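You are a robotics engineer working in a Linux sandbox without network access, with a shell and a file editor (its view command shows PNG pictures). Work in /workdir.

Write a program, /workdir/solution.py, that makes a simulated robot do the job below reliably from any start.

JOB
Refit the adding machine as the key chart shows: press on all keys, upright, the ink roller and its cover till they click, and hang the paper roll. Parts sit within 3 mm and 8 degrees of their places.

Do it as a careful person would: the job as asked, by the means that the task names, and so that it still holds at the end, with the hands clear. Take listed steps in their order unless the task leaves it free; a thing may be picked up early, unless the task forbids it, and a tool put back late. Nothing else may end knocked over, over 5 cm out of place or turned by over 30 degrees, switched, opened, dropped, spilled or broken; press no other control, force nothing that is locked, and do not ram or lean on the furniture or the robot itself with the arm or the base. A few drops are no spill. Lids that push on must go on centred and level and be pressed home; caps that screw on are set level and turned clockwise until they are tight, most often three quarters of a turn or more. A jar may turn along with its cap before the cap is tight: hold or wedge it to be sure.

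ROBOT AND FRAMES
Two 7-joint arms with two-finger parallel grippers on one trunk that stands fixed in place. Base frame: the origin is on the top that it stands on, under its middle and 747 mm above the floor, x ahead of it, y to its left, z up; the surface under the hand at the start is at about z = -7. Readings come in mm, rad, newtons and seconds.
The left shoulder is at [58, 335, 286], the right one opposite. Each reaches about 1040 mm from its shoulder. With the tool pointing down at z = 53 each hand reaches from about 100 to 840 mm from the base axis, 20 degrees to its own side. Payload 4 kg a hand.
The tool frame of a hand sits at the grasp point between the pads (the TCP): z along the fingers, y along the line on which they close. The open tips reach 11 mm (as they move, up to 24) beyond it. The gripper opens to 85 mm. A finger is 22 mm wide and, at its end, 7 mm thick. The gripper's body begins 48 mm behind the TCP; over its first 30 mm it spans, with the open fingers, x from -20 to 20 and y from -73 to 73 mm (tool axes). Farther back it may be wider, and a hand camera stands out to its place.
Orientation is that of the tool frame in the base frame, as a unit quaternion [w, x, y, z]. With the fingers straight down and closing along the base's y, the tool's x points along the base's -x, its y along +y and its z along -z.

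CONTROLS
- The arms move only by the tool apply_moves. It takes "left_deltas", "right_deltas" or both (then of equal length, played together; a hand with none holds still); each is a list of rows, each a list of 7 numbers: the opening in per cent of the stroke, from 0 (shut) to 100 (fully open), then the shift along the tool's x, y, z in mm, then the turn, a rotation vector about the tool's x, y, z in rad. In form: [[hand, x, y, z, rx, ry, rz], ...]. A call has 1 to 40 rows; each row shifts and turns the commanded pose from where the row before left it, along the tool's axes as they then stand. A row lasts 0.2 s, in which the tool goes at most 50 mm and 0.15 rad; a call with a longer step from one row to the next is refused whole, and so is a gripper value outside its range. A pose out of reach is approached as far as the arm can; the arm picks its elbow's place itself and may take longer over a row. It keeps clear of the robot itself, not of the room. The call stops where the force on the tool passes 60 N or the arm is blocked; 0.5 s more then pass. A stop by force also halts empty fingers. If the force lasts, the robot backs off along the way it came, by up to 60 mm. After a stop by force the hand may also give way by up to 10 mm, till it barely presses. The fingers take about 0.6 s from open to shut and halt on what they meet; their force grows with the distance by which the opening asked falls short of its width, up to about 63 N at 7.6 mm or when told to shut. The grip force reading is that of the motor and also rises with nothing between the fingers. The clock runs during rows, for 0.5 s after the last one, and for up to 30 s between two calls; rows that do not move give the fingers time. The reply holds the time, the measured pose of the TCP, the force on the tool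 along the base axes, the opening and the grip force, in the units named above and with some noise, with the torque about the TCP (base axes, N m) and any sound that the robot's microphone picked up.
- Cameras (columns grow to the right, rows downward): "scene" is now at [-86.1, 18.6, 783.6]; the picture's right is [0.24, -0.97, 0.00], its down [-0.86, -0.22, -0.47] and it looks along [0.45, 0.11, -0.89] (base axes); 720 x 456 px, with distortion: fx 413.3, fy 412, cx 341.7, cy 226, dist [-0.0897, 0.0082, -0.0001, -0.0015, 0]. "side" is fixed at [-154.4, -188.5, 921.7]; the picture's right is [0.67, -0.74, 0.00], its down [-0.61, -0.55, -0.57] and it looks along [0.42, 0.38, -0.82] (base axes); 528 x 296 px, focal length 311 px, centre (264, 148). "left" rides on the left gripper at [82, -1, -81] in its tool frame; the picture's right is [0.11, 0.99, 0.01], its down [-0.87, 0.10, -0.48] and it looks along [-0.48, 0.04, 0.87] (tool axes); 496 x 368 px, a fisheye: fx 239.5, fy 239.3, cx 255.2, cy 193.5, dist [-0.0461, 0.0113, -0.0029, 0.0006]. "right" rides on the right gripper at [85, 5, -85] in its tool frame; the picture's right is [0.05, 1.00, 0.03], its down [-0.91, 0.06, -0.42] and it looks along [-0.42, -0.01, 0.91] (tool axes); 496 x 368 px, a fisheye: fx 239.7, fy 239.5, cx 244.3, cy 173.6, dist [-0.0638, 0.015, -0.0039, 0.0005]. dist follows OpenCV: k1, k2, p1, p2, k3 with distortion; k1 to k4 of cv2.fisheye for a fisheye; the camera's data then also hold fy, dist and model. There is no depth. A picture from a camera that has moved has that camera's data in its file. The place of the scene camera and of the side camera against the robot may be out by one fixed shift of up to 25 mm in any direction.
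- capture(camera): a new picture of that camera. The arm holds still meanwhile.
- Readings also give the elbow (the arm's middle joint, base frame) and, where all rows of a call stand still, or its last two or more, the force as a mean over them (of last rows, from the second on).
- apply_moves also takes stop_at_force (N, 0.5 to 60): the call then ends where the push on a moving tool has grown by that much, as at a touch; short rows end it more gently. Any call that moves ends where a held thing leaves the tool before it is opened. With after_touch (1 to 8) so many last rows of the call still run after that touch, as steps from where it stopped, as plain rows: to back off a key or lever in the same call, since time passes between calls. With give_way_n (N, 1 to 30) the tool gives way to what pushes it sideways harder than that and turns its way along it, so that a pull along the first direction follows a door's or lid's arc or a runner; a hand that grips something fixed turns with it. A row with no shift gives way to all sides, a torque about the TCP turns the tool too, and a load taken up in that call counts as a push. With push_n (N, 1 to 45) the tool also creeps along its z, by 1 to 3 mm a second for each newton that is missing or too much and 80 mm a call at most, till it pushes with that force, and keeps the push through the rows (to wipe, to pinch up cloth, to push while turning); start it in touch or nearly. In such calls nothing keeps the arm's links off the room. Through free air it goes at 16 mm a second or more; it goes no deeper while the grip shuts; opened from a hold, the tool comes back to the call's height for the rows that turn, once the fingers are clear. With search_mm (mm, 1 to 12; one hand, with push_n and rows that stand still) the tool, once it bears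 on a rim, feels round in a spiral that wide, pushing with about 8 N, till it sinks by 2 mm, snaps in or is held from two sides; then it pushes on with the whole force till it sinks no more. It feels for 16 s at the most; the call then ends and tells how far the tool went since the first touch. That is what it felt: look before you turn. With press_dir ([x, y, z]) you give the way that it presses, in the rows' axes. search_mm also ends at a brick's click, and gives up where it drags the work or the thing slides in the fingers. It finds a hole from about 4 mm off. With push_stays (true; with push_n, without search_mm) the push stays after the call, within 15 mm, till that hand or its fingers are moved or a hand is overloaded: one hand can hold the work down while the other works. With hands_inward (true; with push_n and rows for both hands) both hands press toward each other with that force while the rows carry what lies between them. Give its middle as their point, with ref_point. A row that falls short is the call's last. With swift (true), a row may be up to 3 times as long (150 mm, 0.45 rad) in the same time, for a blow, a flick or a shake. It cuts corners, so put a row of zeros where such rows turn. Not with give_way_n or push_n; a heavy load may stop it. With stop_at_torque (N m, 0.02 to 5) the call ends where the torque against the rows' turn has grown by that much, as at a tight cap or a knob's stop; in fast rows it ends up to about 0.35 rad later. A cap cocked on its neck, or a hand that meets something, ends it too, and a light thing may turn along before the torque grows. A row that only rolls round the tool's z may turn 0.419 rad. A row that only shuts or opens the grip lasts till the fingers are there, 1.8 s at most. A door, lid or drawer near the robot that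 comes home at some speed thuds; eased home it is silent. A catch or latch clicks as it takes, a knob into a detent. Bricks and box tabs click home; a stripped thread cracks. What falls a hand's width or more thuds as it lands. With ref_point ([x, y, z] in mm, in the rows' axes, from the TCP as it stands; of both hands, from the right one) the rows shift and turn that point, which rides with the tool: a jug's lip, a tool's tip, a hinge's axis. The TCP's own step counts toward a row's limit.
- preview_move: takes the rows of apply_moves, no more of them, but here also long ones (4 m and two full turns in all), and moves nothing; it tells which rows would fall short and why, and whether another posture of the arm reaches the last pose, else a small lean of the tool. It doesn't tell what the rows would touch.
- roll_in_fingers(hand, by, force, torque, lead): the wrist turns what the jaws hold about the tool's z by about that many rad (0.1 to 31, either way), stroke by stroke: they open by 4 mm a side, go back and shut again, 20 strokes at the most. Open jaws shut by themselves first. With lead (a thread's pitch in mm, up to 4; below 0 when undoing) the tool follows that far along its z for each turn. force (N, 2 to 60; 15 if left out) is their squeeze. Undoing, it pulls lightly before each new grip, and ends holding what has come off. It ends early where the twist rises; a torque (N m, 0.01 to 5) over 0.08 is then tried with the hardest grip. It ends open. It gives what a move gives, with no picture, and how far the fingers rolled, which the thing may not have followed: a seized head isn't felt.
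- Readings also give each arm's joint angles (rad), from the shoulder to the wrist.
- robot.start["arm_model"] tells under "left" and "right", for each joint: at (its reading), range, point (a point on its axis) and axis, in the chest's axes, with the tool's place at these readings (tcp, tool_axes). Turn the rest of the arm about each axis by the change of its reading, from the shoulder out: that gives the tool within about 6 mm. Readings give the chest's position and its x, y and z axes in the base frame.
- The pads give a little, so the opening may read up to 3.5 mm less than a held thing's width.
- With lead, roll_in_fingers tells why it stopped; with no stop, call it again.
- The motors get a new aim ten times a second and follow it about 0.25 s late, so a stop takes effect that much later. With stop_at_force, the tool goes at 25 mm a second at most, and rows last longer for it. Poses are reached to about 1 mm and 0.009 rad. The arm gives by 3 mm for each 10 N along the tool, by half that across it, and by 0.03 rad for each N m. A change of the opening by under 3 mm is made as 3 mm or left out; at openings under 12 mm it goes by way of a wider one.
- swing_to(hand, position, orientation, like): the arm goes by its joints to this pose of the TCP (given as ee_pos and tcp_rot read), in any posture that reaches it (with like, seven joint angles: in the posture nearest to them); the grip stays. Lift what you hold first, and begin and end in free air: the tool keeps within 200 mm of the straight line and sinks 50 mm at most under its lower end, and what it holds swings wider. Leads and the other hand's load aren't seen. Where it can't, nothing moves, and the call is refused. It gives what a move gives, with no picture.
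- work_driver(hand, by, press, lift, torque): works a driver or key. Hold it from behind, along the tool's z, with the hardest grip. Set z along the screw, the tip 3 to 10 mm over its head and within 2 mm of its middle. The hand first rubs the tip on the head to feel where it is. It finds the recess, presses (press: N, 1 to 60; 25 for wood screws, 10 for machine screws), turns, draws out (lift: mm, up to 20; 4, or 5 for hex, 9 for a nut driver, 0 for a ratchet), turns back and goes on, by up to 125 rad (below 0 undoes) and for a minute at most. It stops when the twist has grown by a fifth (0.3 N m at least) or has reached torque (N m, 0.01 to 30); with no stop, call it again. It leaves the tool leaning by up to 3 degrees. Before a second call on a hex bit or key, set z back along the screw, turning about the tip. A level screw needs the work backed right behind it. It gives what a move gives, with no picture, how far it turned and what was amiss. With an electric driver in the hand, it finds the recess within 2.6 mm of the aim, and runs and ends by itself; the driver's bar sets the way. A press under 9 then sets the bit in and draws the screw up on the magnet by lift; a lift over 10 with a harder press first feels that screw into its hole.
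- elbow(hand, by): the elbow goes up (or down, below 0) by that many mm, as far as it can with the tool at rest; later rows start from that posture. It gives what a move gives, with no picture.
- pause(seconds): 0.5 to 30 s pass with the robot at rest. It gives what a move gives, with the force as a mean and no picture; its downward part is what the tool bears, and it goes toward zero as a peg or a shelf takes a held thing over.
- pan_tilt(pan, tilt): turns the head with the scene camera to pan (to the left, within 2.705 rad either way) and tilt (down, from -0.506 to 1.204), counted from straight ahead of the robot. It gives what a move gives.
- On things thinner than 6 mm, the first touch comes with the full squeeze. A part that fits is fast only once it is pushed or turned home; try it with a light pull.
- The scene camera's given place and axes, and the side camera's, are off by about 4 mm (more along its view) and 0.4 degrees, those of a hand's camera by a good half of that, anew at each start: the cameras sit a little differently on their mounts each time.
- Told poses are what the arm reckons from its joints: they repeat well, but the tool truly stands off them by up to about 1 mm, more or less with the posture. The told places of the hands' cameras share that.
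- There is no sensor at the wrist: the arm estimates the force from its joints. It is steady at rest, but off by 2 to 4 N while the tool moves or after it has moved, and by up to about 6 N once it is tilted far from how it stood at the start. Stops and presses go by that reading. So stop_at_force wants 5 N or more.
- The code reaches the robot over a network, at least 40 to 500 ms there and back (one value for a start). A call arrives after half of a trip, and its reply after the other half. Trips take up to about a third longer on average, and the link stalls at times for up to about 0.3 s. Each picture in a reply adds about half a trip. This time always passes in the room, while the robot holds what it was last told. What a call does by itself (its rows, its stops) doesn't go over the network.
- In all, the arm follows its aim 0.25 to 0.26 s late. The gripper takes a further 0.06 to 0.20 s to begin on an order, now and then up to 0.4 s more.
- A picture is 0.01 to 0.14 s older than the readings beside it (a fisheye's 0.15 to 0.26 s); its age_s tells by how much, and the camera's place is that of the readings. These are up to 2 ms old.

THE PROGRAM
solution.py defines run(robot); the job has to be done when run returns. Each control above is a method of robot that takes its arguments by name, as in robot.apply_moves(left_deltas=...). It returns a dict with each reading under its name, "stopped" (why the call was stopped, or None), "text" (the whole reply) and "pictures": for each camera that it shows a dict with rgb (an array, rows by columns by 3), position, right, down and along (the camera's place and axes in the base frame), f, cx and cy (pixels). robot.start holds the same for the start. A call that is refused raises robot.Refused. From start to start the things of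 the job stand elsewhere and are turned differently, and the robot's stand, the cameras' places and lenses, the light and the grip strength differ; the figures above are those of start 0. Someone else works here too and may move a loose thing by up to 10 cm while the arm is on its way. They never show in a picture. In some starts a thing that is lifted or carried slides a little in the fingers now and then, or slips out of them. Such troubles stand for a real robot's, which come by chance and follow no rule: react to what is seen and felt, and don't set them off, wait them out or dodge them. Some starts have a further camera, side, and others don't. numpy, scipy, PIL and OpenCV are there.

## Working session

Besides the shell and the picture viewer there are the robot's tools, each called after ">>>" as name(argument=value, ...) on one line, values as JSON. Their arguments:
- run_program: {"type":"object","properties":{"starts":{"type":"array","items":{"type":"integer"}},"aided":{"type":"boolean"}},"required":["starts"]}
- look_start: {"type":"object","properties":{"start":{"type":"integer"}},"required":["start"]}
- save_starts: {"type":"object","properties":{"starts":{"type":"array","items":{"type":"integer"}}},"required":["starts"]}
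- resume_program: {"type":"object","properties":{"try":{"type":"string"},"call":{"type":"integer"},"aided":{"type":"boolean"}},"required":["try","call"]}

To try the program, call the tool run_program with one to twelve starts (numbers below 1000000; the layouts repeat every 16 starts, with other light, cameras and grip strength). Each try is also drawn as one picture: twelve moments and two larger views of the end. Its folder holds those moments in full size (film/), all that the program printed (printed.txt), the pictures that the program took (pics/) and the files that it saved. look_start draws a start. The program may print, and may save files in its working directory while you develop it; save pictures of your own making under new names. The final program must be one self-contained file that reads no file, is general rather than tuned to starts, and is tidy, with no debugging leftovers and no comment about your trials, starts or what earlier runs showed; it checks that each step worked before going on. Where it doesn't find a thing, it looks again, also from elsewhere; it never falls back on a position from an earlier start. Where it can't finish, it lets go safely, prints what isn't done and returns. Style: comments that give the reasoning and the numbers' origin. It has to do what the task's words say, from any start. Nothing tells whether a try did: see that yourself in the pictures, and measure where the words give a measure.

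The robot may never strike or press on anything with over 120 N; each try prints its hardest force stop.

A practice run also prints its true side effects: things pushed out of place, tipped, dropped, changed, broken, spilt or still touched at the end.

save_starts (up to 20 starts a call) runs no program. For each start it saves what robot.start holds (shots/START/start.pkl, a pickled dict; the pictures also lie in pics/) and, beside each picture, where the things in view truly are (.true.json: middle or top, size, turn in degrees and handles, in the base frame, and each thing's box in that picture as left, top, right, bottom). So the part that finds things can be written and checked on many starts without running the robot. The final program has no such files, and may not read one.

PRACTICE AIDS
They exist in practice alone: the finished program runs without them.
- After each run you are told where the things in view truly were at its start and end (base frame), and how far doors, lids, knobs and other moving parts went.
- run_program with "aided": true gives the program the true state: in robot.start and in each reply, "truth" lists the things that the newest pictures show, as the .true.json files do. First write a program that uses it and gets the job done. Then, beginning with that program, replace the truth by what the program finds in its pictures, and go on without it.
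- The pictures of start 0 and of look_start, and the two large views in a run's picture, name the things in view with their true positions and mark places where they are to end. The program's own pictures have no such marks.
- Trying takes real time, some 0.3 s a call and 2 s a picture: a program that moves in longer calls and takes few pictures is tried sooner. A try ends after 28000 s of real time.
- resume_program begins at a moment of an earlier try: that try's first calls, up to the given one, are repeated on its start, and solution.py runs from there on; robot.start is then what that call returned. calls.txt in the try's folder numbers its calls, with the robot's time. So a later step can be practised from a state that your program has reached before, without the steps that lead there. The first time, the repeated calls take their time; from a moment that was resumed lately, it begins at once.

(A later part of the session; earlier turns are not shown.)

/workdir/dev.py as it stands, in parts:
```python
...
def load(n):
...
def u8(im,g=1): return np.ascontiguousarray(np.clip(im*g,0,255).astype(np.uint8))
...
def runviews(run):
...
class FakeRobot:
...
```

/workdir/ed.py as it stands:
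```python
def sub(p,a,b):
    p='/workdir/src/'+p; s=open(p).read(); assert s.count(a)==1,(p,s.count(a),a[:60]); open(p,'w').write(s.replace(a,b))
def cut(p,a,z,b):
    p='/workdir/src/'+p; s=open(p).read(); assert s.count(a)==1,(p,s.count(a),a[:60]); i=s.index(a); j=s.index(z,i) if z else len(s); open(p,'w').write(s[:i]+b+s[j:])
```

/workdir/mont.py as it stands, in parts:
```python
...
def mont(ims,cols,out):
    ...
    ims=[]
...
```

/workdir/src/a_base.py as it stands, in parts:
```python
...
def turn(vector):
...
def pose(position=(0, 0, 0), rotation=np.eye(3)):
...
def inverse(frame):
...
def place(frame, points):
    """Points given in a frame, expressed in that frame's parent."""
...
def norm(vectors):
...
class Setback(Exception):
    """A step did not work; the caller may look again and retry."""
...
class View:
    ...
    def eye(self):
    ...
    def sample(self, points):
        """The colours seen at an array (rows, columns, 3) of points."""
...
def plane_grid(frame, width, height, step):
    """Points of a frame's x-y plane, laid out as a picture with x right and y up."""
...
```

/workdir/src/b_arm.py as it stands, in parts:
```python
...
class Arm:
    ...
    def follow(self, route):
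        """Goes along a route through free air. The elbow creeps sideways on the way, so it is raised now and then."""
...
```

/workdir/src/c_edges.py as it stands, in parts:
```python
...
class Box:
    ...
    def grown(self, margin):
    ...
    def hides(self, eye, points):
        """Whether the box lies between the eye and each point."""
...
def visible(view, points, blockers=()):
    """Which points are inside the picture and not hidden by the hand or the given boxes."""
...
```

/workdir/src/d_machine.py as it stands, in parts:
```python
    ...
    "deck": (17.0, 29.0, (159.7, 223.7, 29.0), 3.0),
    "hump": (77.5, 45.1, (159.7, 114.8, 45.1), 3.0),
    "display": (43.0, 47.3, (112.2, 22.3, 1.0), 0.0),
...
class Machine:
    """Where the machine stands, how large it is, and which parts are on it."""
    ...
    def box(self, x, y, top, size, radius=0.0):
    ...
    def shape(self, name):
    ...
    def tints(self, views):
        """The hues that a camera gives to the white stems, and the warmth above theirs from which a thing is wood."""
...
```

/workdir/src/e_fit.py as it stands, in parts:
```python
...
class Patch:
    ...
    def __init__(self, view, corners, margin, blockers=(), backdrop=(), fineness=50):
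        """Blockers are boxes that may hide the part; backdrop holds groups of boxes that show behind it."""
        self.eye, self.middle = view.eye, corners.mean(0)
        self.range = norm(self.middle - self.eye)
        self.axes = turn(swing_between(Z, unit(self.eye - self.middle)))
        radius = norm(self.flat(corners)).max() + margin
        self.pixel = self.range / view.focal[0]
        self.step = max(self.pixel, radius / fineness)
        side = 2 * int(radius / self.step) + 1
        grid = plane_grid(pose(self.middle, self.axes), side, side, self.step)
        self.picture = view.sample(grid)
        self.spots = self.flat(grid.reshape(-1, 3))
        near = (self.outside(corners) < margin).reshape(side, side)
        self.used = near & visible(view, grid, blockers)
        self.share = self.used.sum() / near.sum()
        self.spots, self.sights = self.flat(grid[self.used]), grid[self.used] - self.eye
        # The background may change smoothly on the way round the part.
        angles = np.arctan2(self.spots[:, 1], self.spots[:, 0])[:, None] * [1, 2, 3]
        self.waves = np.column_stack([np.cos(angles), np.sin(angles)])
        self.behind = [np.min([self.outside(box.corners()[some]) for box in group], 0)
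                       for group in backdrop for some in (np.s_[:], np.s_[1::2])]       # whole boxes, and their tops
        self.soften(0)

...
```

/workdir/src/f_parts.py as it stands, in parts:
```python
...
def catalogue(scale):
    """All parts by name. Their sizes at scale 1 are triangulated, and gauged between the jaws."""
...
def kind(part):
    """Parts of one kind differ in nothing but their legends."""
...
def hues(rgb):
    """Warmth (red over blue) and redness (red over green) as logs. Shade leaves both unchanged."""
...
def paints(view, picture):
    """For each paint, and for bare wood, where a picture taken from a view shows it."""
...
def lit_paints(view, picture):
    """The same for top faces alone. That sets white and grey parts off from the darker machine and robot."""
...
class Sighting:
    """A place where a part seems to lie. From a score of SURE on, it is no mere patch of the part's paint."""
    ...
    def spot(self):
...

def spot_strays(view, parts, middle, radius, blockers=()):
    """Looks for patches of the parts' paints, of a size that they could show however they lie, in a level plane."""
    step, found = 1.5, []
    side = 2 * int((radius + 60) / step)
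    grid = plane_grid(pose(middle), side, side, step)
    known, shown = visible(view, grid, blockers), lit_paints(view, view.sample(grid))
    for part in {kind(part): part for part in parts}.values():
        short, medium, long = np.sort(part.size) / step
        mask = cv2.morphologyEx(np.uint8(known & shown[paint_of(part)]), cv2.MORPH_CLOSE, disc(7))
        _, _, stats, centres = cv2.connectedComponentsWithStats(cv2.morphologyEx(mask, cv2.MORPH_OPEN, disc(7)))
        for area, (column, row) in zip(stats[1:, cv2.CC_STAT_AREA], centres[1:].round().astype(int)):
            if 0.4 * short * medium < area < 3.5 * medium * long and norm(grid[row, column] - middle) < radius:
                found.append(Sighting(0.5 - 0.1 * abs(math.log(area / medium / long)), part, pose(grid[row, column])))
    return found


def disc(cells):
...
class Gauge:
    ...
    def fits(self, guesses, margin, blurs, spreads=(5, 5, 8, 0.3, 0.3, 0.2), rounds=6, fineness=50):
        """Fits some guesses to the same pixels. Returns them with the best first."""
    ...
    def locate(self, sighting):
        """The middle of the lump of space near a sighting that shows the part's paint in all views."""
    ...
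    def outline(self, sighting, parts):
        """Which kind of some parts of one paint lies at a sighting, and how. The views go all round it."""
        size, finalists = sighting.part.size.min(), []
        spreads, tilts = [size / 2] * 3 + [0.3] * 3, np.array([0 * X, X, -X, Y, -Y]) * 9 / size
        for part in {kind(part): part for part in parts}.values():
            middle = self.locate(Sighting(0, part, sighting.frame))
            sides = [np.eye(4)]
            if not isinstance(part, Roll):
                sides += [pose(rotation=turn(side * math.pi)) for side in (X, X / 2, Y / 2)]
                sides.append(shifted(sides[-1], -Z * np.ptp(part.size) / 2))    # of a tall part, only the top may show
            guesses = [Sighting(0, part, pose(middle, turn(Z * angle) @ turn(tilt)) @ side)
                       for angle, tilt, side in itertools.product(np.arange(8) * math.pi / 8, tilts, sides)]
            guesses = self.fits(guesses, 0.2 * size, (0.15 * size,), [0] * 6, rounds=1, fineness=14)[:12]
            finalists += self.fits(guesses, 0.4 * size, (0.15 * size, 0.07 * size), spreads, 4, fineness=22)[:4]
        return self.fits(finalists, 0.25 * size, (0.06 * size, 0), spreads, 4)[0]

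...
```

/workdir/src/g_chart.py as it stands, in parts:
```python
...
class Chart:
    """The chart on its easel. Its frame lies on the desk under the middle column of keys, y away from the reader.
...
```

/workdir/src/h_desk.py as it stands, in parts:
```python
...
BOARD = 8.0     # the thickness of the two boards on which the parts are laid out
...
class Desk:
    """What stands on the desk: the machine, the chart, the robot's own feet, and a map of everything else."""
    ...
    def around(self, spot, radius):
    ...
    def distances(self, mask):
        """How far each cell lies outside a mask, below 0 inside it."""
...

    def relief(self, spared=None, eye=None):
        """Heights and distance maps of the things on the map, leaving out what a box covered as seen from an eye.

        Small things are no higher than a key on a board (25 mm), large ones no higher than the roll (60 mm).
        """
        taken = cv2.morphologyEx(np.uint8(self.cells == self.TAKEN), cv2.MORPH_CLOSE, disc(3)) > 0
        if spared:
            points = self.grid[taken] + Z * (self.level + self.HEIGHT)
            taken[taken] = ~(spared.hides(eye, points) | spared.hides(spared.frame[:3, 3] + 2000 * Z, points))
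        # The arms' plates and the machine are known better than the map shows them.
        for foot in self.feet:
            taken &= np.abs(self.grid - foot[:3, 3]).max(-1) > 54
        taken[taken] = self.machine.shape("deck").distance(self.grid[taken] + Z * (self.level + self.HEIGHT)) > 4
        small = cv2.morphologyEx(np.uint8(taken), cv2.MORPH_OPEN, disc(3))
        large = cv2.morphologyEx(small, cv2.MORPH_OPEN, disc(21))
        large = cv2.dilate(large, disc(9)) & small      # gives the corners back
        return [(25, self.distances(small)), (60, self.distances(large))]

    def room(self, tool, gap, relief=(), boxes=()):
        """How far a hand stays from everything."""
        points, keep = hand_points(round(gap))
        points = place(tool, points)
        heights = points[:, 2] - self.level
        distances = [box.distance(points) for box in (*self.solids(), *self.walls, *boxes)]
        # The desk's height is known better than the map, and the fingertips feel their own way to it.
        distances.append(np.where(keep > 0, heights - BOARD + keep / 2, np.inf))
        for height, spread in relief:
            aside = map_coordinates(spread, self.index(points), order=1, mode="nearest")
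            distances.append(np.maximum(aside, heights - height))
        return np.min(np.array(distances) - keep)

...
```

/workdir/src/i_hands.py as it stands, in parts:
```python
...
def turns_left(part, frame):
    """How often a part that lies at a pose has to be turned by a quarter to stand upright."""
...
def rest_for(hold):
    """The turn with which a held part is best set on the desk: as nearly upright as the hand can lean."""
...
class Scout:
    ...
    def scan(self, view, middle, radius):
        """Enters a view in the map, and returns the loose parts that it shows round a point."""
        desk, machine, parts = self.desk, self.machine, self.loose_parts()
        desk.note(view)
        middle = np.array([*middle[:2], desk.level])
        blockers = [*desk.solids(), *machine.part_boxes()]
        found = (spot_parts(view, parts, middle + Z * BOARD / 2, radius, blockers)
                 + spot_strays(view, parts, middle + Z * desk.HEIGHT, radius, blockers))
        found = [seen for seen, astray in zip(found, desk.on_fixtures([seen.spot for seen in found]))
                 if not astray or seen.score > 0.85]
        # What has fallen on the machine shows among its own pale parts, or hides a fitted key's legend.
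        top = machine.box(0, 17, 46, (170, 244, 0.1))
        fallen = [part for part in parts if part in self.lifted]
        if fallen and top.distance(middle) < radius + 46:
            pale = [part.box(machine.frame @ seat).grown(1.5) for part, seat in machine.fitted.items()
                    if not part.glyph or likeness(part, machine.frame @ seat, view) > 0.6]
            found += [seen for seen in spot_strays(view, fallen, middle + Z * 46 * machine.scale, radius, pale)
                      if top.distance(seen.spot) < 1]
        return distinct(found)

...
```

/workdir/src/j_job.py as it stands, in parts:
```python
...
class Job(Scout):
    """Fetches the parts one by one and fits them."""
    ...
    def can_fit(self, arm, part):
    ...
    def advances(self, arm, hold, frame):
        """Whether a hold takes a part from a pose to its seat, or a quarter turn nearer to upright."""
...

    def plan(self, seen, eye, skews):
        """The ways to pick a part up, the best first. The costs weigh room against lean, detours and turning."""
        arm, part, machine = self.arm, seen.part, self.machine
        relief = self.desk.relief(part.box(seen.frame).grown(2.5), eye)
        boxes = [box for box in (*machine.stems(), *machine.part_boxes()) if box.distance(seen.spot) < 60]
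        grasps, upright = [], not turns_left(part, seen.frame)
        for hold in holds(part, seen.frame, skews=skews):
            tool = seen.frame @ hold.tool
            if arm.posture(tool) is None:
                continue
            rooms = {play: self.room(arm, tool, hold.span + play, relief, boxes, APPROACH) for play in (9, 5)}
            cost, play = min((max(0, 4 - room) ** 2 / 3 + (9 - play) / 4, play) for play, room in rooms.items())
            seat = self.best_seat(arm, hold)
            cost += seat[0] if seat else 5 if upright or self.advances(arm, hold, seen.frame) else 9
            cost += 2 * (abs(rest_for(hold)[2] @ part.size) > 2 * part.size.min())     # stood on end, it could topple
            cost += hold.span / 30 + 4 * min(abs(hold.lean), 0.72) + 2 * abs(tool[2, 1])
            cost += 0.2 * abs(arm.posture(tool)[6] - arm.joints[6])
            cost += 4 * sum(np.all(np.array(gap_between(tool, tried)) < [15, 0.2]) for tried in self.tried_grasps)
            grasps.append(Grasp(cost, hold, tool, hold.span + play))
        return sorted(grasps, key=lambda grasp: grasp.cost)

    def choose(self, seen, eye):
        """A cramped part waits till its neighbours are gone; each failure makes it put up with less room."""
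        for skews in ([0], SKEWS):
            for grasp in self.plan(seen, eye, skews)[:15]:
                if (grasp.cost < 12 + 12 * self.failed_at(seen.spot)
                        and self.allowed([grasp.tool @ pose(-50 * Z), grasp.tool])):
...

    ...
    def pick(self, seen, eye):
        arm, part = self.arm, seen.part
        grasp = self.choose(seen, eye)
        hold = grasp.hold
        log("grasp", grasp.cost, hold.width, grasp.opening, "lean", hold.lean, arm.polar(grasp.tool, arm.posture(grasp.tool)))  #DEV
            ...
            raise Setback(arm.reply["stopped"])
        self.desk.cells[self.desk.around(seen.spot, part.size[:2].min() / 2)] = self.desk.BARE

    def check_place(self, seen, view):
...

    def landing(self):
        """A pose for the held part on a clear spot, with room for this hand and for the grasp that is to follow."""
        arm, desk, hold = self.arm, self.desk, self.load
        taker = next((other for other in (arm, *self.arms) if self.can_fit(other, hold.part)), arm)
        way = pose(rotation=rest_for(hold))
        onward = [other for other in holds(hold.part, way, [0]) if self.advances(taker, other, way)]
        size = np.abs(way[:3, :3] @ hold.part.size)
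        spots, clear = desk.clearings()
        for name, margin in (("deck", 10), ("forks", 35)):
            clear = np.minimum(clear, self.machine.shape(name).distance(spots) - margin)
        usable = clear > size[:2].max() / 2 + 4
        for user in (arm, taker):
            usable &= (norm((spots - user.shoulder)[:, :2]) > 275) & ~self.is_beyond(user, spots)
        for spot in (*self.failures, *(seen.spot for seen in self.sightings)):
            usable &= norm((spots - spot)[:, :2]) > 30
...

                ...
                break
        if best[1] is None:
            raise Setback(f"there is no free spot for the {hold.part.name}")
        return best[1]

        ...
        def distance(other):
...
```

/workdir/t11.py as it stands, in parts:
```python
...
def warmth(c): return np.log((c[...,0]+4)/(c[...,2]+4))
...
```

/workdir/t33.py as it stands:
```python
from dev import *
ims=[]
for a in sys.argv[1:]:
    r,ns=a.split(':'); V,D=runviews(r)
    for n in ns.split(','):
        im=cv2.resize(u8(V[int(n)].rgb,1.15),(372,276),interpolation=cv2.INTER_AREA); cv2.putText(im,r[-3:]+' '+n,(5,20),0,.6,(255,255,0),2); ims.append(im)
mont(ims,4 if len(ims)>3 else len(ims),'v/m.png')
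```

```bash
cd /workdir && python t44.py 019_start146:360,379,392 019_start144:325,331,338
```

```text
(no output)
```

View /workdir/v/m.png

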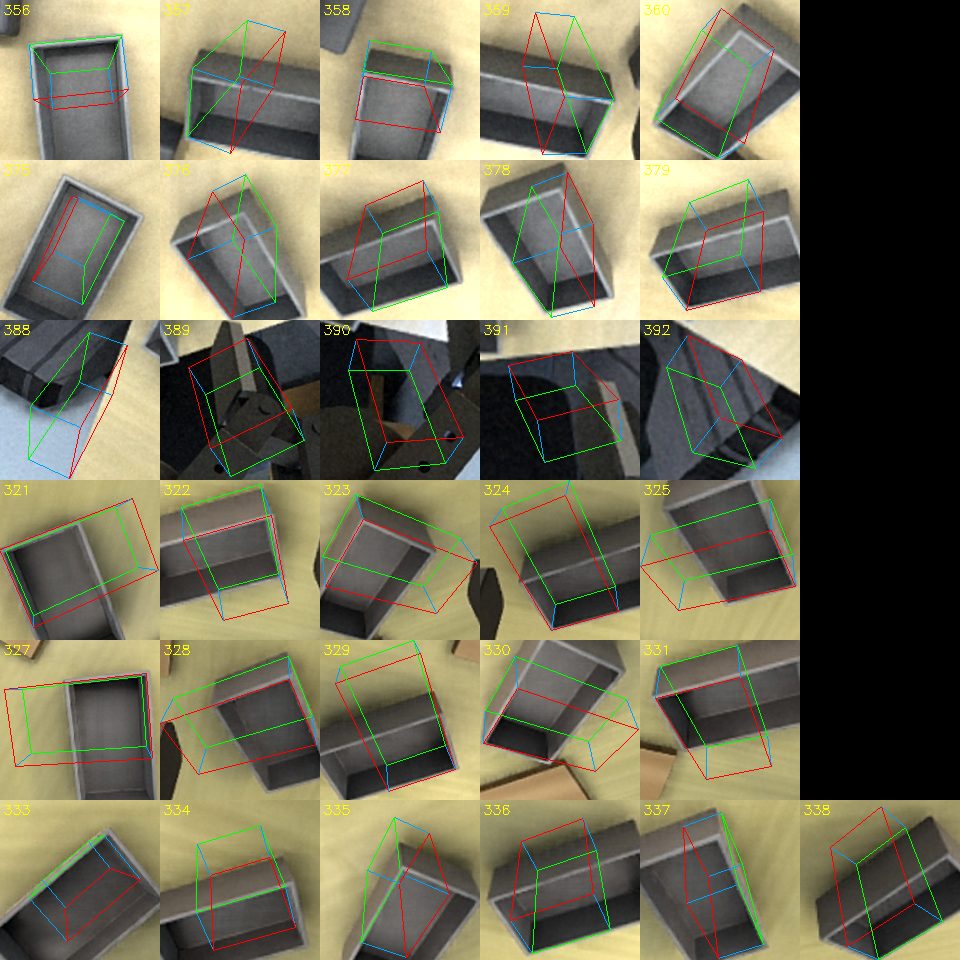

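```bash
cd /workdir && for d in runs/014_* runs/016_* runs/017_* runs/019_*; do if [ -f $d/log.txt ] && grep -q "DROP cover" $d/log.txt; then echo "== $d"; grep -A400 "DROP cover" $d/log.txt | grep -E "DROP cover|  new|seen cover|landed cover" | head -4 | cut -c1-150; fi; done
```

```text
== runs/014_start105
2302 c1289 p253 DROP cover [353.8 148.1 130.7] [ 96.15  37.83 138.64]
2310 c1296 p255   new [('cover', 0.74, 385, 93, 10)]
2378 c1323 p262 seen cover 0.55 1.00 [382.45  99.29  24.88] 66.34 tilt 90.00
2464 c1363 p271 seen cover 0.75 1.00 [379.27   0.83  42.51] 149.95 tilt 90.00
== runs/019_start144
2456 c1463 p233 DROP cover [387.  -95.3 133.4] [ 95.49 257.01 139.41]
2464 c1469 p235   new [('cover', 0.45, 326, 131, 40)]
2525 c1501 p242   new [('cover', 0.45, 326, 130, 40)]
2533 c1506 p244   new [('cover', 0.45, 326, 129, 40)]
== runs/019_start146
2655 c1438 p243 DROP cover [450.2 -49.2 134.7] [146.5  123.13 140.32]
2665 c1445 p245   new [('cover', 0.67, 442, -54, 12), ('cover', 0.44, 369, 106, 37)]
2706 c1468 p250 seen cover 0.49 1.00 [444.56 -44.7   21.95] -168.08 tilt 90.00
2781 c1507 p257 seen cover 0.48 1.00 [187.07 -30.56  22.4 ] -10.94 tilt 90.00
== runs/019_start148
2148 c1321 p218 DROP cover [459.1 -96.6 141.1] [230.27 124.36 140.53]
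2158 c1330 p220   new [('cover', 0.43, 314, 119, 48)]
2183 c1342 p222   new [('cover', 0.46, 346, 74, 48)]
2230 c1367 p228 seen cover 0.39 0.59 [330.71  75.85  68.97] 130.92 tilt 99.99
== runs/019_start150
2836 c1824 p284 DROP cover [434.5 -77.7 134.6] [169.28 141.98 141.03]
2847 c1832 p286   new [('cover', 0.34, 391, -58, 6)]
2873 c1850 p291 seen cover 0.93 0.83 [401.85 -73.12  14.02] -15.51 tilt 0.00
2915 c1875 p294   landed cover True [0.27 0.27 0.17] [-0.3 -1.1  4.1] 0 47.50
== runs/019_start153
2539 c1601 p261 DROP cover [407.5  44.9 132.6] [176.97 -46.24 139.7 ]
2546 c1607 p263   new [('cover', 0.43, 297, 192, 39)]
2598 c1636 p270   new [('cover', 0.42, 283, 197, 39), ('cover', 0.38, 382, 40, 5)]
2606 c1641 p272   new [('cover', 0.42, 284, 196, 39)]
== runs/019_start154
2858 c1589 p276 DROP cover [449.  -69.2 134.9] [-18.89 260.1  139.3 ]
2869 c1597 p278   new [('cover', 0.5, 504, -65, 13), ('cover', 0.45, 393, 127, 39)]
2910 c1621 p283 seen cover 0.73 0.98 [505.25 -55.95  17.98] 91.62 tilt 171.65
3037 c1683 p295 seen cover 0.72 0.95 [505.2  -56.16  18.24] -88.28 tilt 171.42
== runs/019_start155
3046 c1699 p274 DROP cover [ 398.6 -210.3  132.1] [393.75 104.07 138.84]
3057 c1705 p276   new [('cover', 0.38, 272, 196, 40), ('cover', 0.36, 281, 136, 40)]
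3078 c1715 p278   new [('cover', 0.47, 303, 128, 40)]
3087 c1720 p280   new []
== runs/019_start156
3653 c2038 p368 DROP cover [ 332.3 -430.1  133. ] [-423.48 -227.03  140.13]
3669 c2047 p370   new []
3675 c2050 p371   new []
3690 c2058 p372   new []
```

```bash
cd /workdir && for d in runs/013_* runs/015_* runs/016_* runs/017_* runs/018_*; do if [ -f $d/log.txt ] && ! grep -q DROP $d/log.txt; then grep -B6 -A3 "left the tool" $d/log.txt | grep -E " seen | gap |SETBACK|  new" | sed 's/stopped in row/row/; s/the held thing left the tool; the commanded pose is now the measured one//' | cut -c1-110 | sed "s/^/${d#runs/} /"; fi; done | head -70
```

```text
015_start112 797 c490 p90 seen 6 0.94 0.92 [359.78 377.96  15.73] 166.50 tilt 0.00
015_start112 808 c497 p91   gap 19.20 19.01 42.30 [-0.3  -0.12  0.07]
015_start112 811 c499 p91 SETBACK row 7 (left hand):  [325.6 243.1 133.7] 11.50 
015_start112 814 c501 p92   new [('point', 0.47, 340, 280, 6)]
015_start112 2096 c1305 p215 seen paper roll 0.75 1.00 [135.31 126.42  22.65] 39.42 tilt 0.06
015_start112 2126 c1317 p216   gap 46.80 48.22 18.60 [-0.28  0.18  0.1 ]
015_start112 2127 c1318 p216 SETBACK row 3 (right hand):  [135.4 126.6  58.9] 44.90 
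015_start112 2132 c1322 p217   new [('paper roll', 0.81, 134, 124, 22)]
015_start112 2165 c1347 p222 seen paper roll 0.77 1.00 [134.68 124.83  22.29] 40.53 tilt 0.23
015_start114 1305 c918 p143 seen 7 0.96 0.92 [ 307.73 -343.83   11.79] 10.84 tilt 0.00
015_start114 1317 c926 p144   gap 17.60 17.63 59.00 [ 0.24 -0.39  0.12]
015_start114 1324 c930 p144 SETBACK row 6 (right hand):  [406.  -59.1 135.6] 11.20 
015_start114 1327 c933 p145   new [('7', 0.91, 371, -106, 6), ('7', 0.49, 524, -160, 7)]
015_start114 1333 c937 p147 seen 7 0.94 0.94 [ 368.77 -107.1     6.21] -40.76 tilt 0.00
015_start117 2375 c1535 p270 seen ink roller 0.85 1.00 [314.69 -63.31   8.17] -67.08 tilt 90.00
015_start117 2403 c1548 p271   gap 30.40 30.38 41.70 [-0.26 -0.1   0.41]
015_start117 2409 c1551 p271 SETBACK row 4 (right hand):  [372.9 -56.6 154.5] 25.20 
015_start117 2412 c1553 p272   new [('ink roller', 0.93, 357, -204, 11)]
015_start122 1262 c721 p113 seen 3 0.95 0.93 [288.96 513.23  15.07] 77.60 tilt 0.00
015_start122 1274 c728 p114   gap 18.00 17.94 33.80 [ 0.18  0.19 -0.38]
015_start122 1280 c731 p114 SETBACK row 6 (left hand):  [424.3 296.2 134.1] 11.90 
015_start122 1283 c733 p115   new [('6', 0.47, 412, 361, 7)]
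015_start122 1663 c950 p148   new [('1', 0.48, 476, 240, 39)]
015_start122 1674 c955 p150 seen 5 0.94 0.96 [ 288.6  -223.52   13.19] 153.82 tilt 0.00
015_start122 1687 c962 p151   gap 18.00 17.94 33.70 [0.31 0.16 0.02]
015_start122 1692 c965 p151 SETBACK row 4 (right hand):  [442.6  65.2 137. ] 11.90 
015_start122 1695 c967 p152   new [('5', 0.9, 432, 8, 7), ('5', 0.44, 532, -77, 8)]
015_start122 1718 c977 p154 seen 5 0.92 0.94 [431.88   6.84   5.59] 169.85 tilt 0.00
018_start127 1471 c868 p145 seen 7 0.97 0.98 [ 240.9  -274.26   15.4 ] -79.84 tilt 0.00
018_start127 1488 c878 p146   gap 19.60 19.66 18.40 [ 0.25 -0.13 -0.31]
018_start127 1492 c880 p146 SETBACK row 8 (right hand):  [287.3 -95.4 144.4] 13.20 
018_start127 1495 c882 p147   new [('7', 0.48, 386, -125, 6)]
018_start127 1684 c982 p163 seen 7 0.96 0.97 [ 474.85 -126.04    7.11] 137.95 tilt 0.00
018_start127 1698 c991 p164   gap 19.60 19.66 17.80 [-0.29  0.19 -0.1 ]
018_start127 1702 c993 p164 SETBACK row 6 (right hand):  [455.4 -70.8 133.1] 14.00 
018_start127 1704 c995 p165   new [('7', 0.47, 459, -114, 6)]
018_start135 957 c648 p109 seen 1 0.94 0.96 [237.27 406.26  14.69] -34.81 tilt 0.00
018_start135 974 c660 p110   gap 19.60 19.56 19.40 [0.09 0.27 0.32]
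018_start135 985 c668 p111 SETBACK the 1 slipped out [461.2  29.2  86.4] 13.10 
018_start135 989 c671 p112   new [('1', 0.8, 503, -46, 4)]
018_start135 1533 c1050 p168   gap 19.60 19.56 18.10 [ 0.22  0.16 -0.29]
018_start135 1547 c1060 p170 SETBACK the right hand met something on its way [273.9 187.9  79.7] 13.10 
018_start135 1551 c1063 p171   new [('5', 0.48, 274, 187, 39)]
018_start135 1561 c1071 p173 seen 2 0.94 0.97 [ 181.65 -253.87    6.22] 71.80 tilt 0.00
018_start137 551 c311 p57 seen point 0.97 0.97 [196.2  562.66   6.84] -83.26 tilt 0.00
018_start137 569 c322 p58   gap 18.80 18.87 43.90 [ 0.5  -0.34 -0.52]
018_start137 575 c325 p58 SETBACK row 7 (left hand):  [347.1 274.  133.2] 11.50 
018_start137 578 c327 p59   new []
018_start137 585 c330 p60   new []
018_start137 601 c336 p61   new []
018_start137 641 c357 p64   gap 18.80 18.87 43.20 [ 0.37  0.66 -0.55]
018_start137 670 c373 p67 seen 4 0.94 0.95 [138.24 608.43   6.66] 172.42 tilt 0.00
018_start137 687 c384 p68   gap 19.20 18.87 43.00 [0.15 0.05 0.61]
018_start137 696 c389 p68 SETBACK row 3 (left hand):  [248.2 172.3 134.3] 12.50 
018_start137 699 c391 p69   new []
018_start137 710 c396 p70   new [('paper roll', 0.51, 466, 270, 22), ('point', 0.41, 297, 191, 39)]
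018_start138 1286 c852 p134 seen 1 0.94 0.94 [ 321.46 -154.69   13.24] 101.26 tilt 0.00
018_start138 1298 c861 p135   gap 17.80 18.01 38.90 [ 0.14 -0.11 -0.46]
018_start138 1311 c868 p136 SETBACK the right hand met something on its way [476.8 239.   85.1] 10.80 
018_start138 1314 c871 p137   new [('1', 0.47, 476, 239, 39)]
018_start138 1324 c876 p139 seen 5 0.93 0.93 [ 288.82 -224.22   13.92] 152.97 tilt 0.00
018_start140 1873 c1022 p161 seen point 0.46 1.00 [410.   303.82  15.06] 178.88 tilt 90.00
018_start140 1903 c1035 p162   gap 17.60 17.62 22.00 [ 0.12 -0.15 -0.24]
018_start140 1924 c1045 p162 SETBACK row 7 (left hand):  [361.1 537.1 142.6] 11.20 
018_start140 1931 c1049 p163   new [('point', 0.46, 200, 535, 7)]
```

```bash
cd /workdir && cat > t60.py <<'E'
from dev import *
ims=[]
for d in sorted(glob.glob('runs/018_*'))+sorted(glob.glob('runs/015_*'))[:6]:
    run=d[5:]; V,D=runviews(run)
    ns=[n for n in V if getattr(V[n],'tag','')=='review' and 'cover' in V[n].fitted]
    for n in ns[-1:]:
        v=V[n]; m=Machine(v.mframe,v.mscale); s=v.mscale
        ref=np.median([*v.rgb[paints(v,v.rgb)["wood"]][::50].mean(-1), v.rgb.mean()])
        def at(pts): return v.sample(place(m.frame,s*np.array(pts,float))[None])[0]
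        cov=at([[x,y,75.9] for x in(-30,0,30) for y in(85,96,107)]); hump=at([[x,y,45.1] for x in(-68,68) for y in(30,60,90,120)])
        deck=at([[x,y,29] for x in(-72,72) for y in(-80,-40,0)])
        print(run,n,'cover',np.percentile(cov.mean(1),[0,50,100])/ref,'hump',np.percentile(hump.mean(1),[0,50,100])/ref,'deck',np.percentile(deck.mean(1),[50,100])/ref,'hue',np.median(hues(cov),0)-v.tints[0],np.median(hues(hump),0)-v.tints[0])
        if len(ims)<6: ims.append(u8(v.rgb))
mont(ims,3,'v/m.png')
E
python t60.py
```

```text
018_start124 275 cover [0.78 0.82 0.97] hump [0.48 0.56 0.62] deck [0.46 0.55] hue [-0.11 -0.05] [-0.11 -0.02]
018_start125 189 cover [0.85 0.97 1.06] hump [0.6  0.65 0.67] deck [0.61 0.65] hue [-0.09 -0.03] [-0.11 -0.03]
018_start126 190 cover [0.81 0.84 0.92] hump [0.45 0.56 0.61] deck [0.51 0.57] hue [-0.08 -0.02] [-0.1  -0.03]
018_start127 225 cover [0.95 0.99 1.04] hump [0.55 0.58 0.65] deck [0.54 0.61] hue [-0.08 -0.02] [-0.12 -0.04]
018_start131 207 cover [1.02 1.11 1.2 ] hump [0.62 0.67 0.7 ] deck [0.63 0.64] hue [-0.05 -0.02] [-0.07 -0.02]
018_start133 229 cover [0.78 0.85 0.95] hump [0.52 0.58 0.67] deck [0.56 0.6 ] hue [-0.07 -0.02] [-0.08 -0.02]
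018_start135 211 cover [0.88 0.95 1.07] hump [0.5  0.65 0.74] deck [0.59 0.64] hue [-0.08 -0.02] [-0.1  -0.03]
018_start138 182 cover [0.77 0.82 0.89] hump [0.51 0.57 0.61] deck [0.49 0.51] hue [-0.06 -0.01] [-0.07 -0.01]
018_start139 200 cover [0.9  1.06 1.2 ] hump [0.58 0.69 0.76] deck [0.63 0.67] hue [-0.09 -0.01] [-0.12 -0.02]
018_start140 270 cover [0.95 0.97 1.04] hump [0.63 0.67 0.7 ] deck [0.6  0.89] hue [-0.09 -0.02] [-0.11 -0.02]
018_start149 214 cover [0.95 1.03 1.16] hump [0.57 0.68 0.74] deck [0.63 0.71] hue [-0.1  -0.03] [-0.09 -0.02]
015_start112 227 cover [0.82 0.91 0.93] hump [0.56 0.6  0.63] deck [0.5  0.54] hue [-0.1  -0.03] [-0.12 -0.03]
015_start113 177 cover [0.95 0.99 1.09] hump [0.53 0.6  0.63] deck [0.52 0.53] hue [-0.08 -0.03] [-0.11 -0.03]
015_start114 202 cover [0.94 1.   1.08] hump [0.62 0.74 0.82] deck [0.72 0.78] hue [-0.08 -0.04] [-0.1  -0.04]
015_start115 211 cover [0.95 1.07 1.08] hump [0.64 0.68 0.71] deck [0.61 0.64] hue [-0.05 -0.  ] [-0.09 -0.02]
015_start116 196 cover [1.06 1.1  1.17] hump [0.65 0.71 0.82] deck [0.74 0.78] hue [-0.07 -0.01] [-0.1  -0.02]
015_start117 299 cover [0.94 1.05 1.1 ] hump [0.57 0.61 0.68] deck [0.59 0.62] hue [-0.07 -0.01] [-0.09 -0.02]
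```

View /workdir/v/m.png

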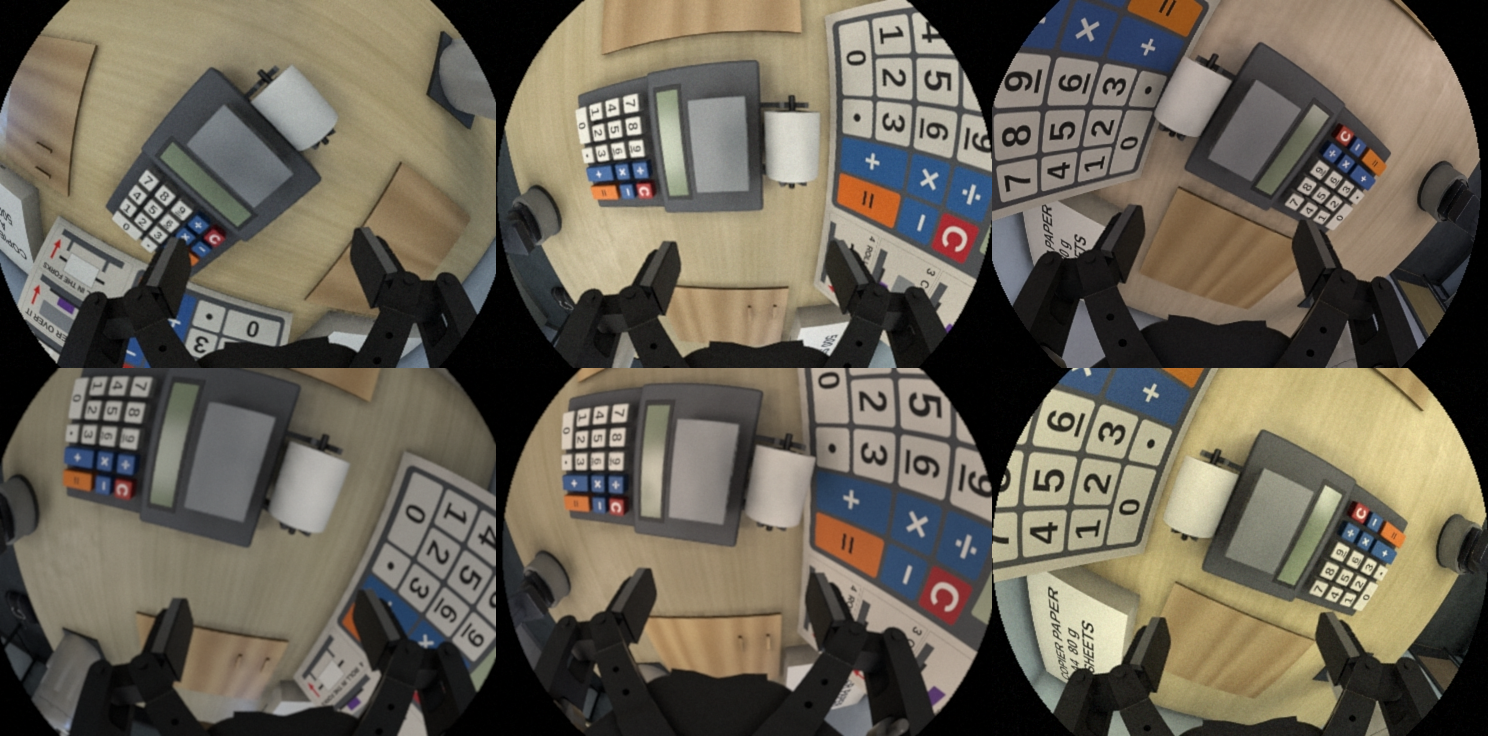

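```bash
cd /workdir && for r in 147 158 155; do echo == $r; grep -B9 -m1 "no free spot" runs/019_start$r/log.txt | cut -c1-150; done; cat t51.py t45.py | head -50
```

```text
== 147
2336 c1346 p219   ways [(1.83, '9', 0.7, -0.8, -0.0), (0.4, '9', 0.7, -0.8, -0.0), (-0.06, '9', -0.7, 0.8, 0.0), (-0.22, '9', -0.7, 0.8, 0.0)]
2336 c1346 p219   confirmed 0.56 0.80
2336 c1346 p219 seen 9 0.48 1.00 [267.78 -31.26   9.03] -139.00 tilt 90.00
2336 c1346 p219 grasp 8.57 19.64 28.64 lean -0.61 [  0.92 359.91  29.88   0.6   -0.12  -1.77]
2362 c1356 p220   there 0.82 0.00 [0. 1. 0.] True
2373 c1363 p220   gap 19.50 19.64 64.00 [-0.08 -0.05 -0.83]
2398 c1376 p221 set down 9 True [-0.25  0.08 16.82] [123.   129.     4.57] 0
2411 c1383 p222 set down 9 True [ 0.4   0.69 16.92] [ 91.   129.     4.57] 0
2421 c1388 p223 set down 9 True [ 1.4  -0.19 16.82] [107.    97.     4.57] 0
2421 c1388 p223 SETBACK there is no free spot for the 9 [133.   94.   39.5] 19.50 
== 158
2644 c1450 p248 set down equals True [-0.26 -0.57 -1.34] [283.   -79.     6.24] 1
2677 c1470 p253   ways [(2.02, 'equals', 0.9, -0.4, 0.0), (0.05, 'equals', -0.9, 0.4, -0.0), (-0.49, 'equals', 0.0, 0.0, -1.0), (-0.51, 'equals', -0.0
2677 c1470 p253   confirmed 0.69 1.00
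2677 c1470 p253 seen equals 0.47 1.00 [283.52 -78.81   8.06] -155.75 tilt 90.00
2677 c1470 p253 grasp 9.65 42.79 51.79 lean -0.61 [  0.8  342.57  27.35   0.56   0.24  -1.16]
2706 c1481 p254   there 1.01 0.00 [0. 0. 0.] True
2711 c1484 p254   gap 42.90 42.79 33.10 [0.27 0.03 0.  ]
2735 c1496 p255 set down equals True [ 0.16  0.61 15.06] [123.    65.     4.29] 0
2745 c1500 p256 set down equals True [-0.24 -0.43 15.96] [139.   129.     4.29] 0
2745 c1500 p256 SETBACK there is no free spot for the equals [160.9 128.1  36.9] 42.90 
== 155
4449 c2440 p441   new [('cover', 0.48, 226, -20, 6)]
4467 c2448 p442 SETBACK the cover is not where it was seen [238.3 -59.9  70.6] 85.20 
4472 c2451 p443   new [('cover', 0.56, 249, -6, 12), ('cover', 0.35, 282, 133, 40)]
4509 c2474 p448   ways [(2.11, 'cover', -0.4, 0.9, 0.0), (-2.11, 'cover', 0.4, -0.9, -0.0)]
4509 c2474 p448   confirmed 0.55 1.00
4509 c2474 p448 seen cover 0.55 1.00 [243.25  -3.36  23.25] 24.05 tilt 90.00
4509 c2474 p448 grasp 10.22 29.17 38.17 lean 0 [  1.06 374.71  50.59   0.    -0.    -0.64]
4526 c2480 p449   there 0.54 0.00 [0. 0. 0.] True
4532 c2483 p449   gap 29.20 29.17 19.60 [-0.15  0.2  -0.11]
4533 c2484 p449 SETBACK there is no free spot for the cover [242.8  -3.8  81. ] 29.20 
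from dev import *
from t45 import setarm
for a in sys.argv[1:]:
    run,ns=a.split(':')
    for n in map(int,ns.split(',')):
        job,V=replay(run,n); v=V[n]; setarm(job,v)
        mid=v.eye+v.camera[:3,2]*(job.desk.level-v.eye[2])/v.camera[2,2]
        F=job.scan(v,v.tool[:3,3],190)
        print(run,n,v.tool[:3,3],[(s.part.name,round(float(s.score),2),*s.spot.round().astype(int).tolist()) for s in F])
from dev import *
def setarm(job,v):
    a=job.arm=getattr(job,v.side); a.reply=dict(a.reply); x,y,z,w=Rotation.from_matrix(v.tool[:3,:3]).as_quat()
    a.reply[a.side+'_tcp_rot']=[w,x,y,z]; a.reply[a.side+'_ee_pos']=v.tool[:3,3]; q=a.posture(v.tool)
    if q is not None: a.reply[a.side+'_joint angles']=q
if __name__=='__main__':
  job,V=replay('011_start108',164); v=V[164]; setarm(job,v); job.layout={n:STEMS[k] for k,n in enumerate(STROKES)}
  seen=Sighting(1,job.parts[v.pname],v.pframe); eye=V[160].eye
  relief=job.desk.relief(seen.part.box(seen.frame).grown(2.5),eye)
  for g in job.plan(seen,eye):
    if g.hold.lean in TURNING_LEANS and g.opening>g.hold.width+6:
        pts,keep=hand_points(round(g.opening)); P=place(g.tool,pts); h=np.where(keep>0,P[:,2]-job.desk.level-BOARD-keep,99)
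        print('%.1f'%g.cost,'%.2f'%g.hold.lean,'%.1f'%g.hold.width,'room %.1f'%job.desk.room(g.tool,g.opening,relief),'%.1f'%job.desk.room(g.tool,g.opening),'%.1f'%h.min(),pts[h.argmin()],turns_left(seen.part,rest_for(g.hold)))
  im=mapimg(job); s,c=job.desk.clearings(); cl=np.rot90(np.clip(c.reshape(100,50)*6,0,255)); 
  mont([im,cv2.resize(cl,(800,400),interpolation=0)],1,'v/m.png')
```

```bash
cd /workdir && cat > e20.py <<'E'
from ed import *
# keys as an obstacle for the body of the hand
sub('d_machine.py','''    "hump": (77.5''','''    "keys": (-37.5, 47.9, (119.0, 94.0, 15.0), 0.0),
    "hump": (77.5''')
sub('h_desk.py','''        distances.append(np.where(keep > 0, heights - BOARD + keep / 2, np.inf))
''','''        below = np.minimum(heights - BOARD + keep / 2, self.machine.shape("keys").distance(points))
        distances.append(np.where(keep > 0, below, np.inf))
''')
sub('h_desk.py',"# The desk's height is known better than the map, and the fingertips feel their own way to it.","# The desk's height is known better than the map. The fingertips feel their own way to it and to the keys.")
# forget a lifted part
cut('h_desk.py','    def relief(self','        # The arms\' plates','''    def covered(self, box, eye):
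        """The cells that a box covers, from straight above or as seen from an eye."""
        cells = self.around(box.frame[:3, 3], 3 * norm(box.half))
        points = self.grid[cells] + Z * (self.level + self.HEIGHT)
        cells[cells] = box.hides(eye, points) | box.hides(box.frame[:3, 3] + 2000 * Z, points)
        return cells

    def clear(self, cells):
        """Makes some cells bare wood like that round them."""
        ring = ~cells & (self.distances(cells) < 10)
        self.cells[cells], self.warmth[cells], self.seen_from[cells] = self.BARE, np.median(self.warmth[ring]), np.inf

    def relief(self, spared=False):
        """Heights and distance maps of the things on the map, leaving out some cells.

        Small things are no higher than a key on a board (25 mm), large ones no higher than the roll (60 mm).
        """
        taken = cv2.morphologyEx(np.uint8(self.cells == self.TAKEN), cv2.MORPH_CLOSE, disc(3)) > 0
        taken[spared] = False
''')
sub('j_job.py','''    def plan(self, seen, eye, skews):''','''    def plan(self, seen, relief, skews):''')
sub('j_job.py','''        relief = self.desk.relief(part.box(seen.frame).grown(2.5), eye)
''','')
sub('j_job.py','''    def choose(self, seen, eye):''','''    def choose(self, seen, relief):''')
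sub('j_job.py','''self.plan(seen, eye, skews)''','''self.plan(seen, relief, skews)''')
sub('j_job.py','''        grasp = self.choose(seen, eye)
''','''        own_cells = self.desk.covered(part.box(seen.frame).grown(2.5), eye)
        grasp = self.choose(seen, self.desk.relief(own_cells))
''')
sub('j_job.py','''        self.desk.cells[self.desk.around(seen.spot, part.size[:2].min() / 2)] = self.desk.BARE
''','''        if seen.spot[2] < self.desk.level + 35:
            self.desk.clear(own_cells)
''')
# a hold that does not advance costs more than any that does
sub('j_job.py','else 5 if upright or self.advances(arm, hold, seen.frame) else 9','else 5 if upright or self.advances(arm, hold, seen.frame) else 11')
# landing: own side as a fallback
sub('j_job.py','''    def landing(self):
        """A pose for the held part on a clear spot, with room for this hand and for the grasp that is to follow."""
        arm, desk, hold = self.arm, self.desk, self.load
        taker = next((other for other in (arm, *self.arms) if self.can_fit(other, hold.part)), arm)
        way = pose(rotation=rest_for(hold))
''','''    def landing(self):
        """A pose for the held part on a clear spot. Once upright, it should lie in reach of an arm that can fit it."""
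        part, way = self.load.part, pose(rotation=rest_for(self.load))
        able = [arm for arm in (self.arm, *self.arms) if not turns_left(part, way) and self.can_fit(arm, part)]
        for taker in (*able[:1], self.arm):
            frame = self.landing_for(taker, way)
            if frame is not None:
                return frame
        raise Setback(f"there is no free spot for the {part.name}")

    def landing_for(self, taker, way):
        """The same for a part turned in a given way, with room for this hand and for the taker's grasp, or None."""
        arm, desk, hold = self.arm, self.desk, self.load
''')
sub('j_job.py','''        if best[1] is None:
            raise Setback(f"there is no free spot for the {hold.part.name}")
''','')
# the cover: a second starting point for the fit
sub('f_parts.py','''            middle = self.locate(Sighting(0, part, sighting.frame))
            sides = [np.eye(4)]''','''            middles = self.locate(Sighting(0, part, sighting.frame)), sighting.spot
            sides = [np.eye(4)]''')
sub('f_parts.py','''            guesses = [Sighting(0, part, pose(middle, turn(Z * angle) @ turn(tilt)) @ side)
                       for angle, tilt, side in itertools.product(np.arange(8) * math.pi / 8, tilts, sides)]
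            guesses = self.fits(guesses, 0.2 * size, (0.15 * size,), [0] * 6, rounds=1, fineness=14)[:12]
            finalists += self.fits(guesses, 0.4 * size, (0.15 * size, 0.07 * size), spreads, 4, fineness=22)[:4]
''','''            guesses = [Sighting(0, part, pose(middle, turn(Z * eighth * math.pi / 8) @ turn(tilt)) @ side)
                       for middle, eighth, tilt, side in itertools.product(middles, range(8), tilts, sides)]
            guesses = self.fits(guesses, 0.2 * size, (0.15 * size,), [0] * 6, rounds=1, fineness=14)[:12]
            finalists += self.fits(guesses, 0.4 * size, (0.15 * size, 0.07 * size), spreads, 4, fineness=22)[:4]
''')
# strays on the machine have to be paler than its body
sub('f_parts.py','def spot_strays(view, parts, middle, radius, blockers=()):','def spot_strays(view, parts, middle, radius, blockers=(), darkest=0.0):')
sub('f_parts.py','''    known, shown = visible(view, grid, blockers), lit_paints(view, view.sample(grid))
    for part in {kind(part): part for part in parts}.values():
        short''','''    picture = view.sample(grid)
    known, shown = visible(view, grid, blockers), lit_paints(view, picture)
    shown["grey"] &= (picture.mean(-1) > darkest) & ~(shown["greenish"] & shown["paper"])
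    for part in {kind(part): part for part in parts}.values():
        short''')
sub('i_hands.py','''            found += [seen for seen in spot_strays(view, fallen, middle + Z * 46 * machine.scale, radius, pale)
                      if top.distance(seen.spot) < 1]
''','''            grid = plane_grid(top.frame, 15, 21, 10 * machine.scale)
            body = np.percentile([0, *view.sample(grid)[visible(view, grid)].mean(-1)], 40)
            # The cover has the body's hue, but is half as bright again.
            strays = spot_strays(view, fallen, middle + Z * 46 * machine.scale, radius, pale, 1.27 * body)
            found += [seen for seen in strays if top.distance(seen.spot) < 1]
''')
E
python e20.py && cat > t61.py <<'E'
from dev import *
from t45 import setarm
for a in sys.argv[1:]:
    run,ns=a.split(':')
    for n in map(int,ns.split(',')):
        V,D=runviews(run); v=V[n]; job=Job(FakeRobot()); job.machine=Machine(v.mframe,v.mscale); job.parts=catalogue(v.mscale)
        job.machine.fitted={job.parts[k]:f for k,f in v.fitted.items() if k!='cover'}; job.desk=Desk(job.machine,Chart(*D['chart']),job.arms); job.desk.cells=D['cells'].copy()
        job.lifted={job.parts['cover']}
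        F=job.scan(v,job.machine.frame[:3,3],190)
        print(run,n,'cover' in v.fitted,[(s.part.name,round(float(s.score),2),*place(inverse(v.mframe),s.spot).round().astype(int).tolist()) for s in F if s.spot[2]>30])
E
python t61.py 019_start144:235,242,244 019_start148:220,222 019_start153:263,270 019_start155:276,278 019_start146:245 019_start154:278 018_start124:275 018_start125:189 018_start126:190 018_start133:229 015_start114:202 018_start138:182 018_start140:270
```

```text
019_start144 235 False [('cover', 0.33, -38, 43, 46)]
019_start144 242 False [('cover', 0.34, 36, 43, 46)]
019_start144 244 False [('cover', 0.33, -39, 44, 46), ('cover', 0.31, 42, 44, 46)]
019_start148 220 False [('cover', 0.33, -40, 42, 47), ('cover', 0.31, 13, 44, 47)]
019_start148 222 False [('cover', 0.43, 63, 62, 47), ('cover', 0.31, -43, 43, 47)]
019_start153 263 False [('cover', 0.46, 64, 75, 46), ('cover', 0.37, 3, 41, 46)]
019_start153 270 False []
019_start155 276 False [('cover', 0.45, 0, 43, 46)]
019_start155 278 False [('cover', 0.43, 68, 61, 46)]
019_start146 245 False [('cover', 0.36, -30, 38, 43)]
019_start154 278 False []
018_start124 275 True [('cover', 0.47, 1, 72, 43)]
018_start125 189 True [('cover', 0.5, 6, 90, 46)]
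018_start126 190 True [('cover', 0.44, -4, 70, 44)]
018_start133 229 True [('cover', 0.46, -2, 74, 47)]
015_start114 202 True [('cover', 0.46, 4, 88, 42)]
018_start138 182 True [('cover', 0.5, 1, 91, 44), ('cover', 0.45, -1, 41, 44)]
018_start140 270 True [('cover', 0.49, -5, 89, 42), ('cover', 0.32, -17, 41, 42)]
```

```bash
cd /workdir && cat > t62.py <<'E'
from dev import *
for d in sorted(glob.glob('runs/019_*'))+sorted(glob.glob('runs/018_*')):
    run=d[5:]; V,D=runviews(run)
    ns=[n for n in V if getattr(V[n],'tag','')=='review']
    for n in ns[:1]:
        v=V[n]; m=Machine(v.mframe,v.mscale); s=v.mscale
        def at(pts): return np.median(hues(v.sample(place(m.frame,s*np.array(pts,float))[None])[0]),0)-v.tints[0]
        print(run,n,'display',at([[x,y,47.3] for x in range(-48,49,4) for y in(38,43,48)]),'hump',at([[x,y,45.1] for x in(-68,68) for y in range(30,120,5)]))
E
python t62.py; python t33.py 019_start148:222 019_start153:263 019_start155:278
```

```text
019_start144 211 display [ 0.02 -0.08] hump [-0.11 -0.04]
019_start146 209 display [ 0.06 -0.09] hump [-0.12 -0.04]
019_start148 191 display [ 0.02 -0.08] hump [-0.13 -0.03]
019_start150 220 display [ 0.05 -0.11] hump [-0.15 -0.04]
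019_start152 197 display [ 0.06 -0.08] hump [-0.1  -0.03]
019_start153 226 display [ 0.03 -0.09] hump [-0.14 -0.04]
019_start154 221 display [ 0.04 -0.05] hump [-0.09 -0.03]
019_start155 219 display [-0.03 -0.05] hump [-0.14 -0.04]
019_start156 314 display [ 0.06 -0.07] hump [-0.09 -0.02]
018_start124 171 display [ 0.04 -0.1 ] hump [-0.12 -0.04]
018_start125 161 display [ 0.05 -0.08] hump [-0.11 -0.03]
018_start126 163 display [ 0.04 -0.05] hump [-0.1  -0.03]
018_start127 190 display [ 0.05 -0.08] hump [-0.12 -0.04]
018_start131 164 display [ 0.04 -0.05] hump [-0.08 -0.02]
018_start133 179 display [ 0.06 -0.07] hump [-0.07 -0.01]
018_start135 183 display [ 0.06 -0.07] hump [-0.1  -0.02]
018_start138 145 display [ 0.03 -0.06] hump [-0.11 -0.03]
018_start139 172 display [ 0.06 -0.09] hump [-0.1  -0.03]
018_start140 202 display [ 0.07 -0.1 ] hump [-0.12 -0.04]
018_start149 170 display [ 0.06 -0.11] hump [-0.09 -0.02]
```

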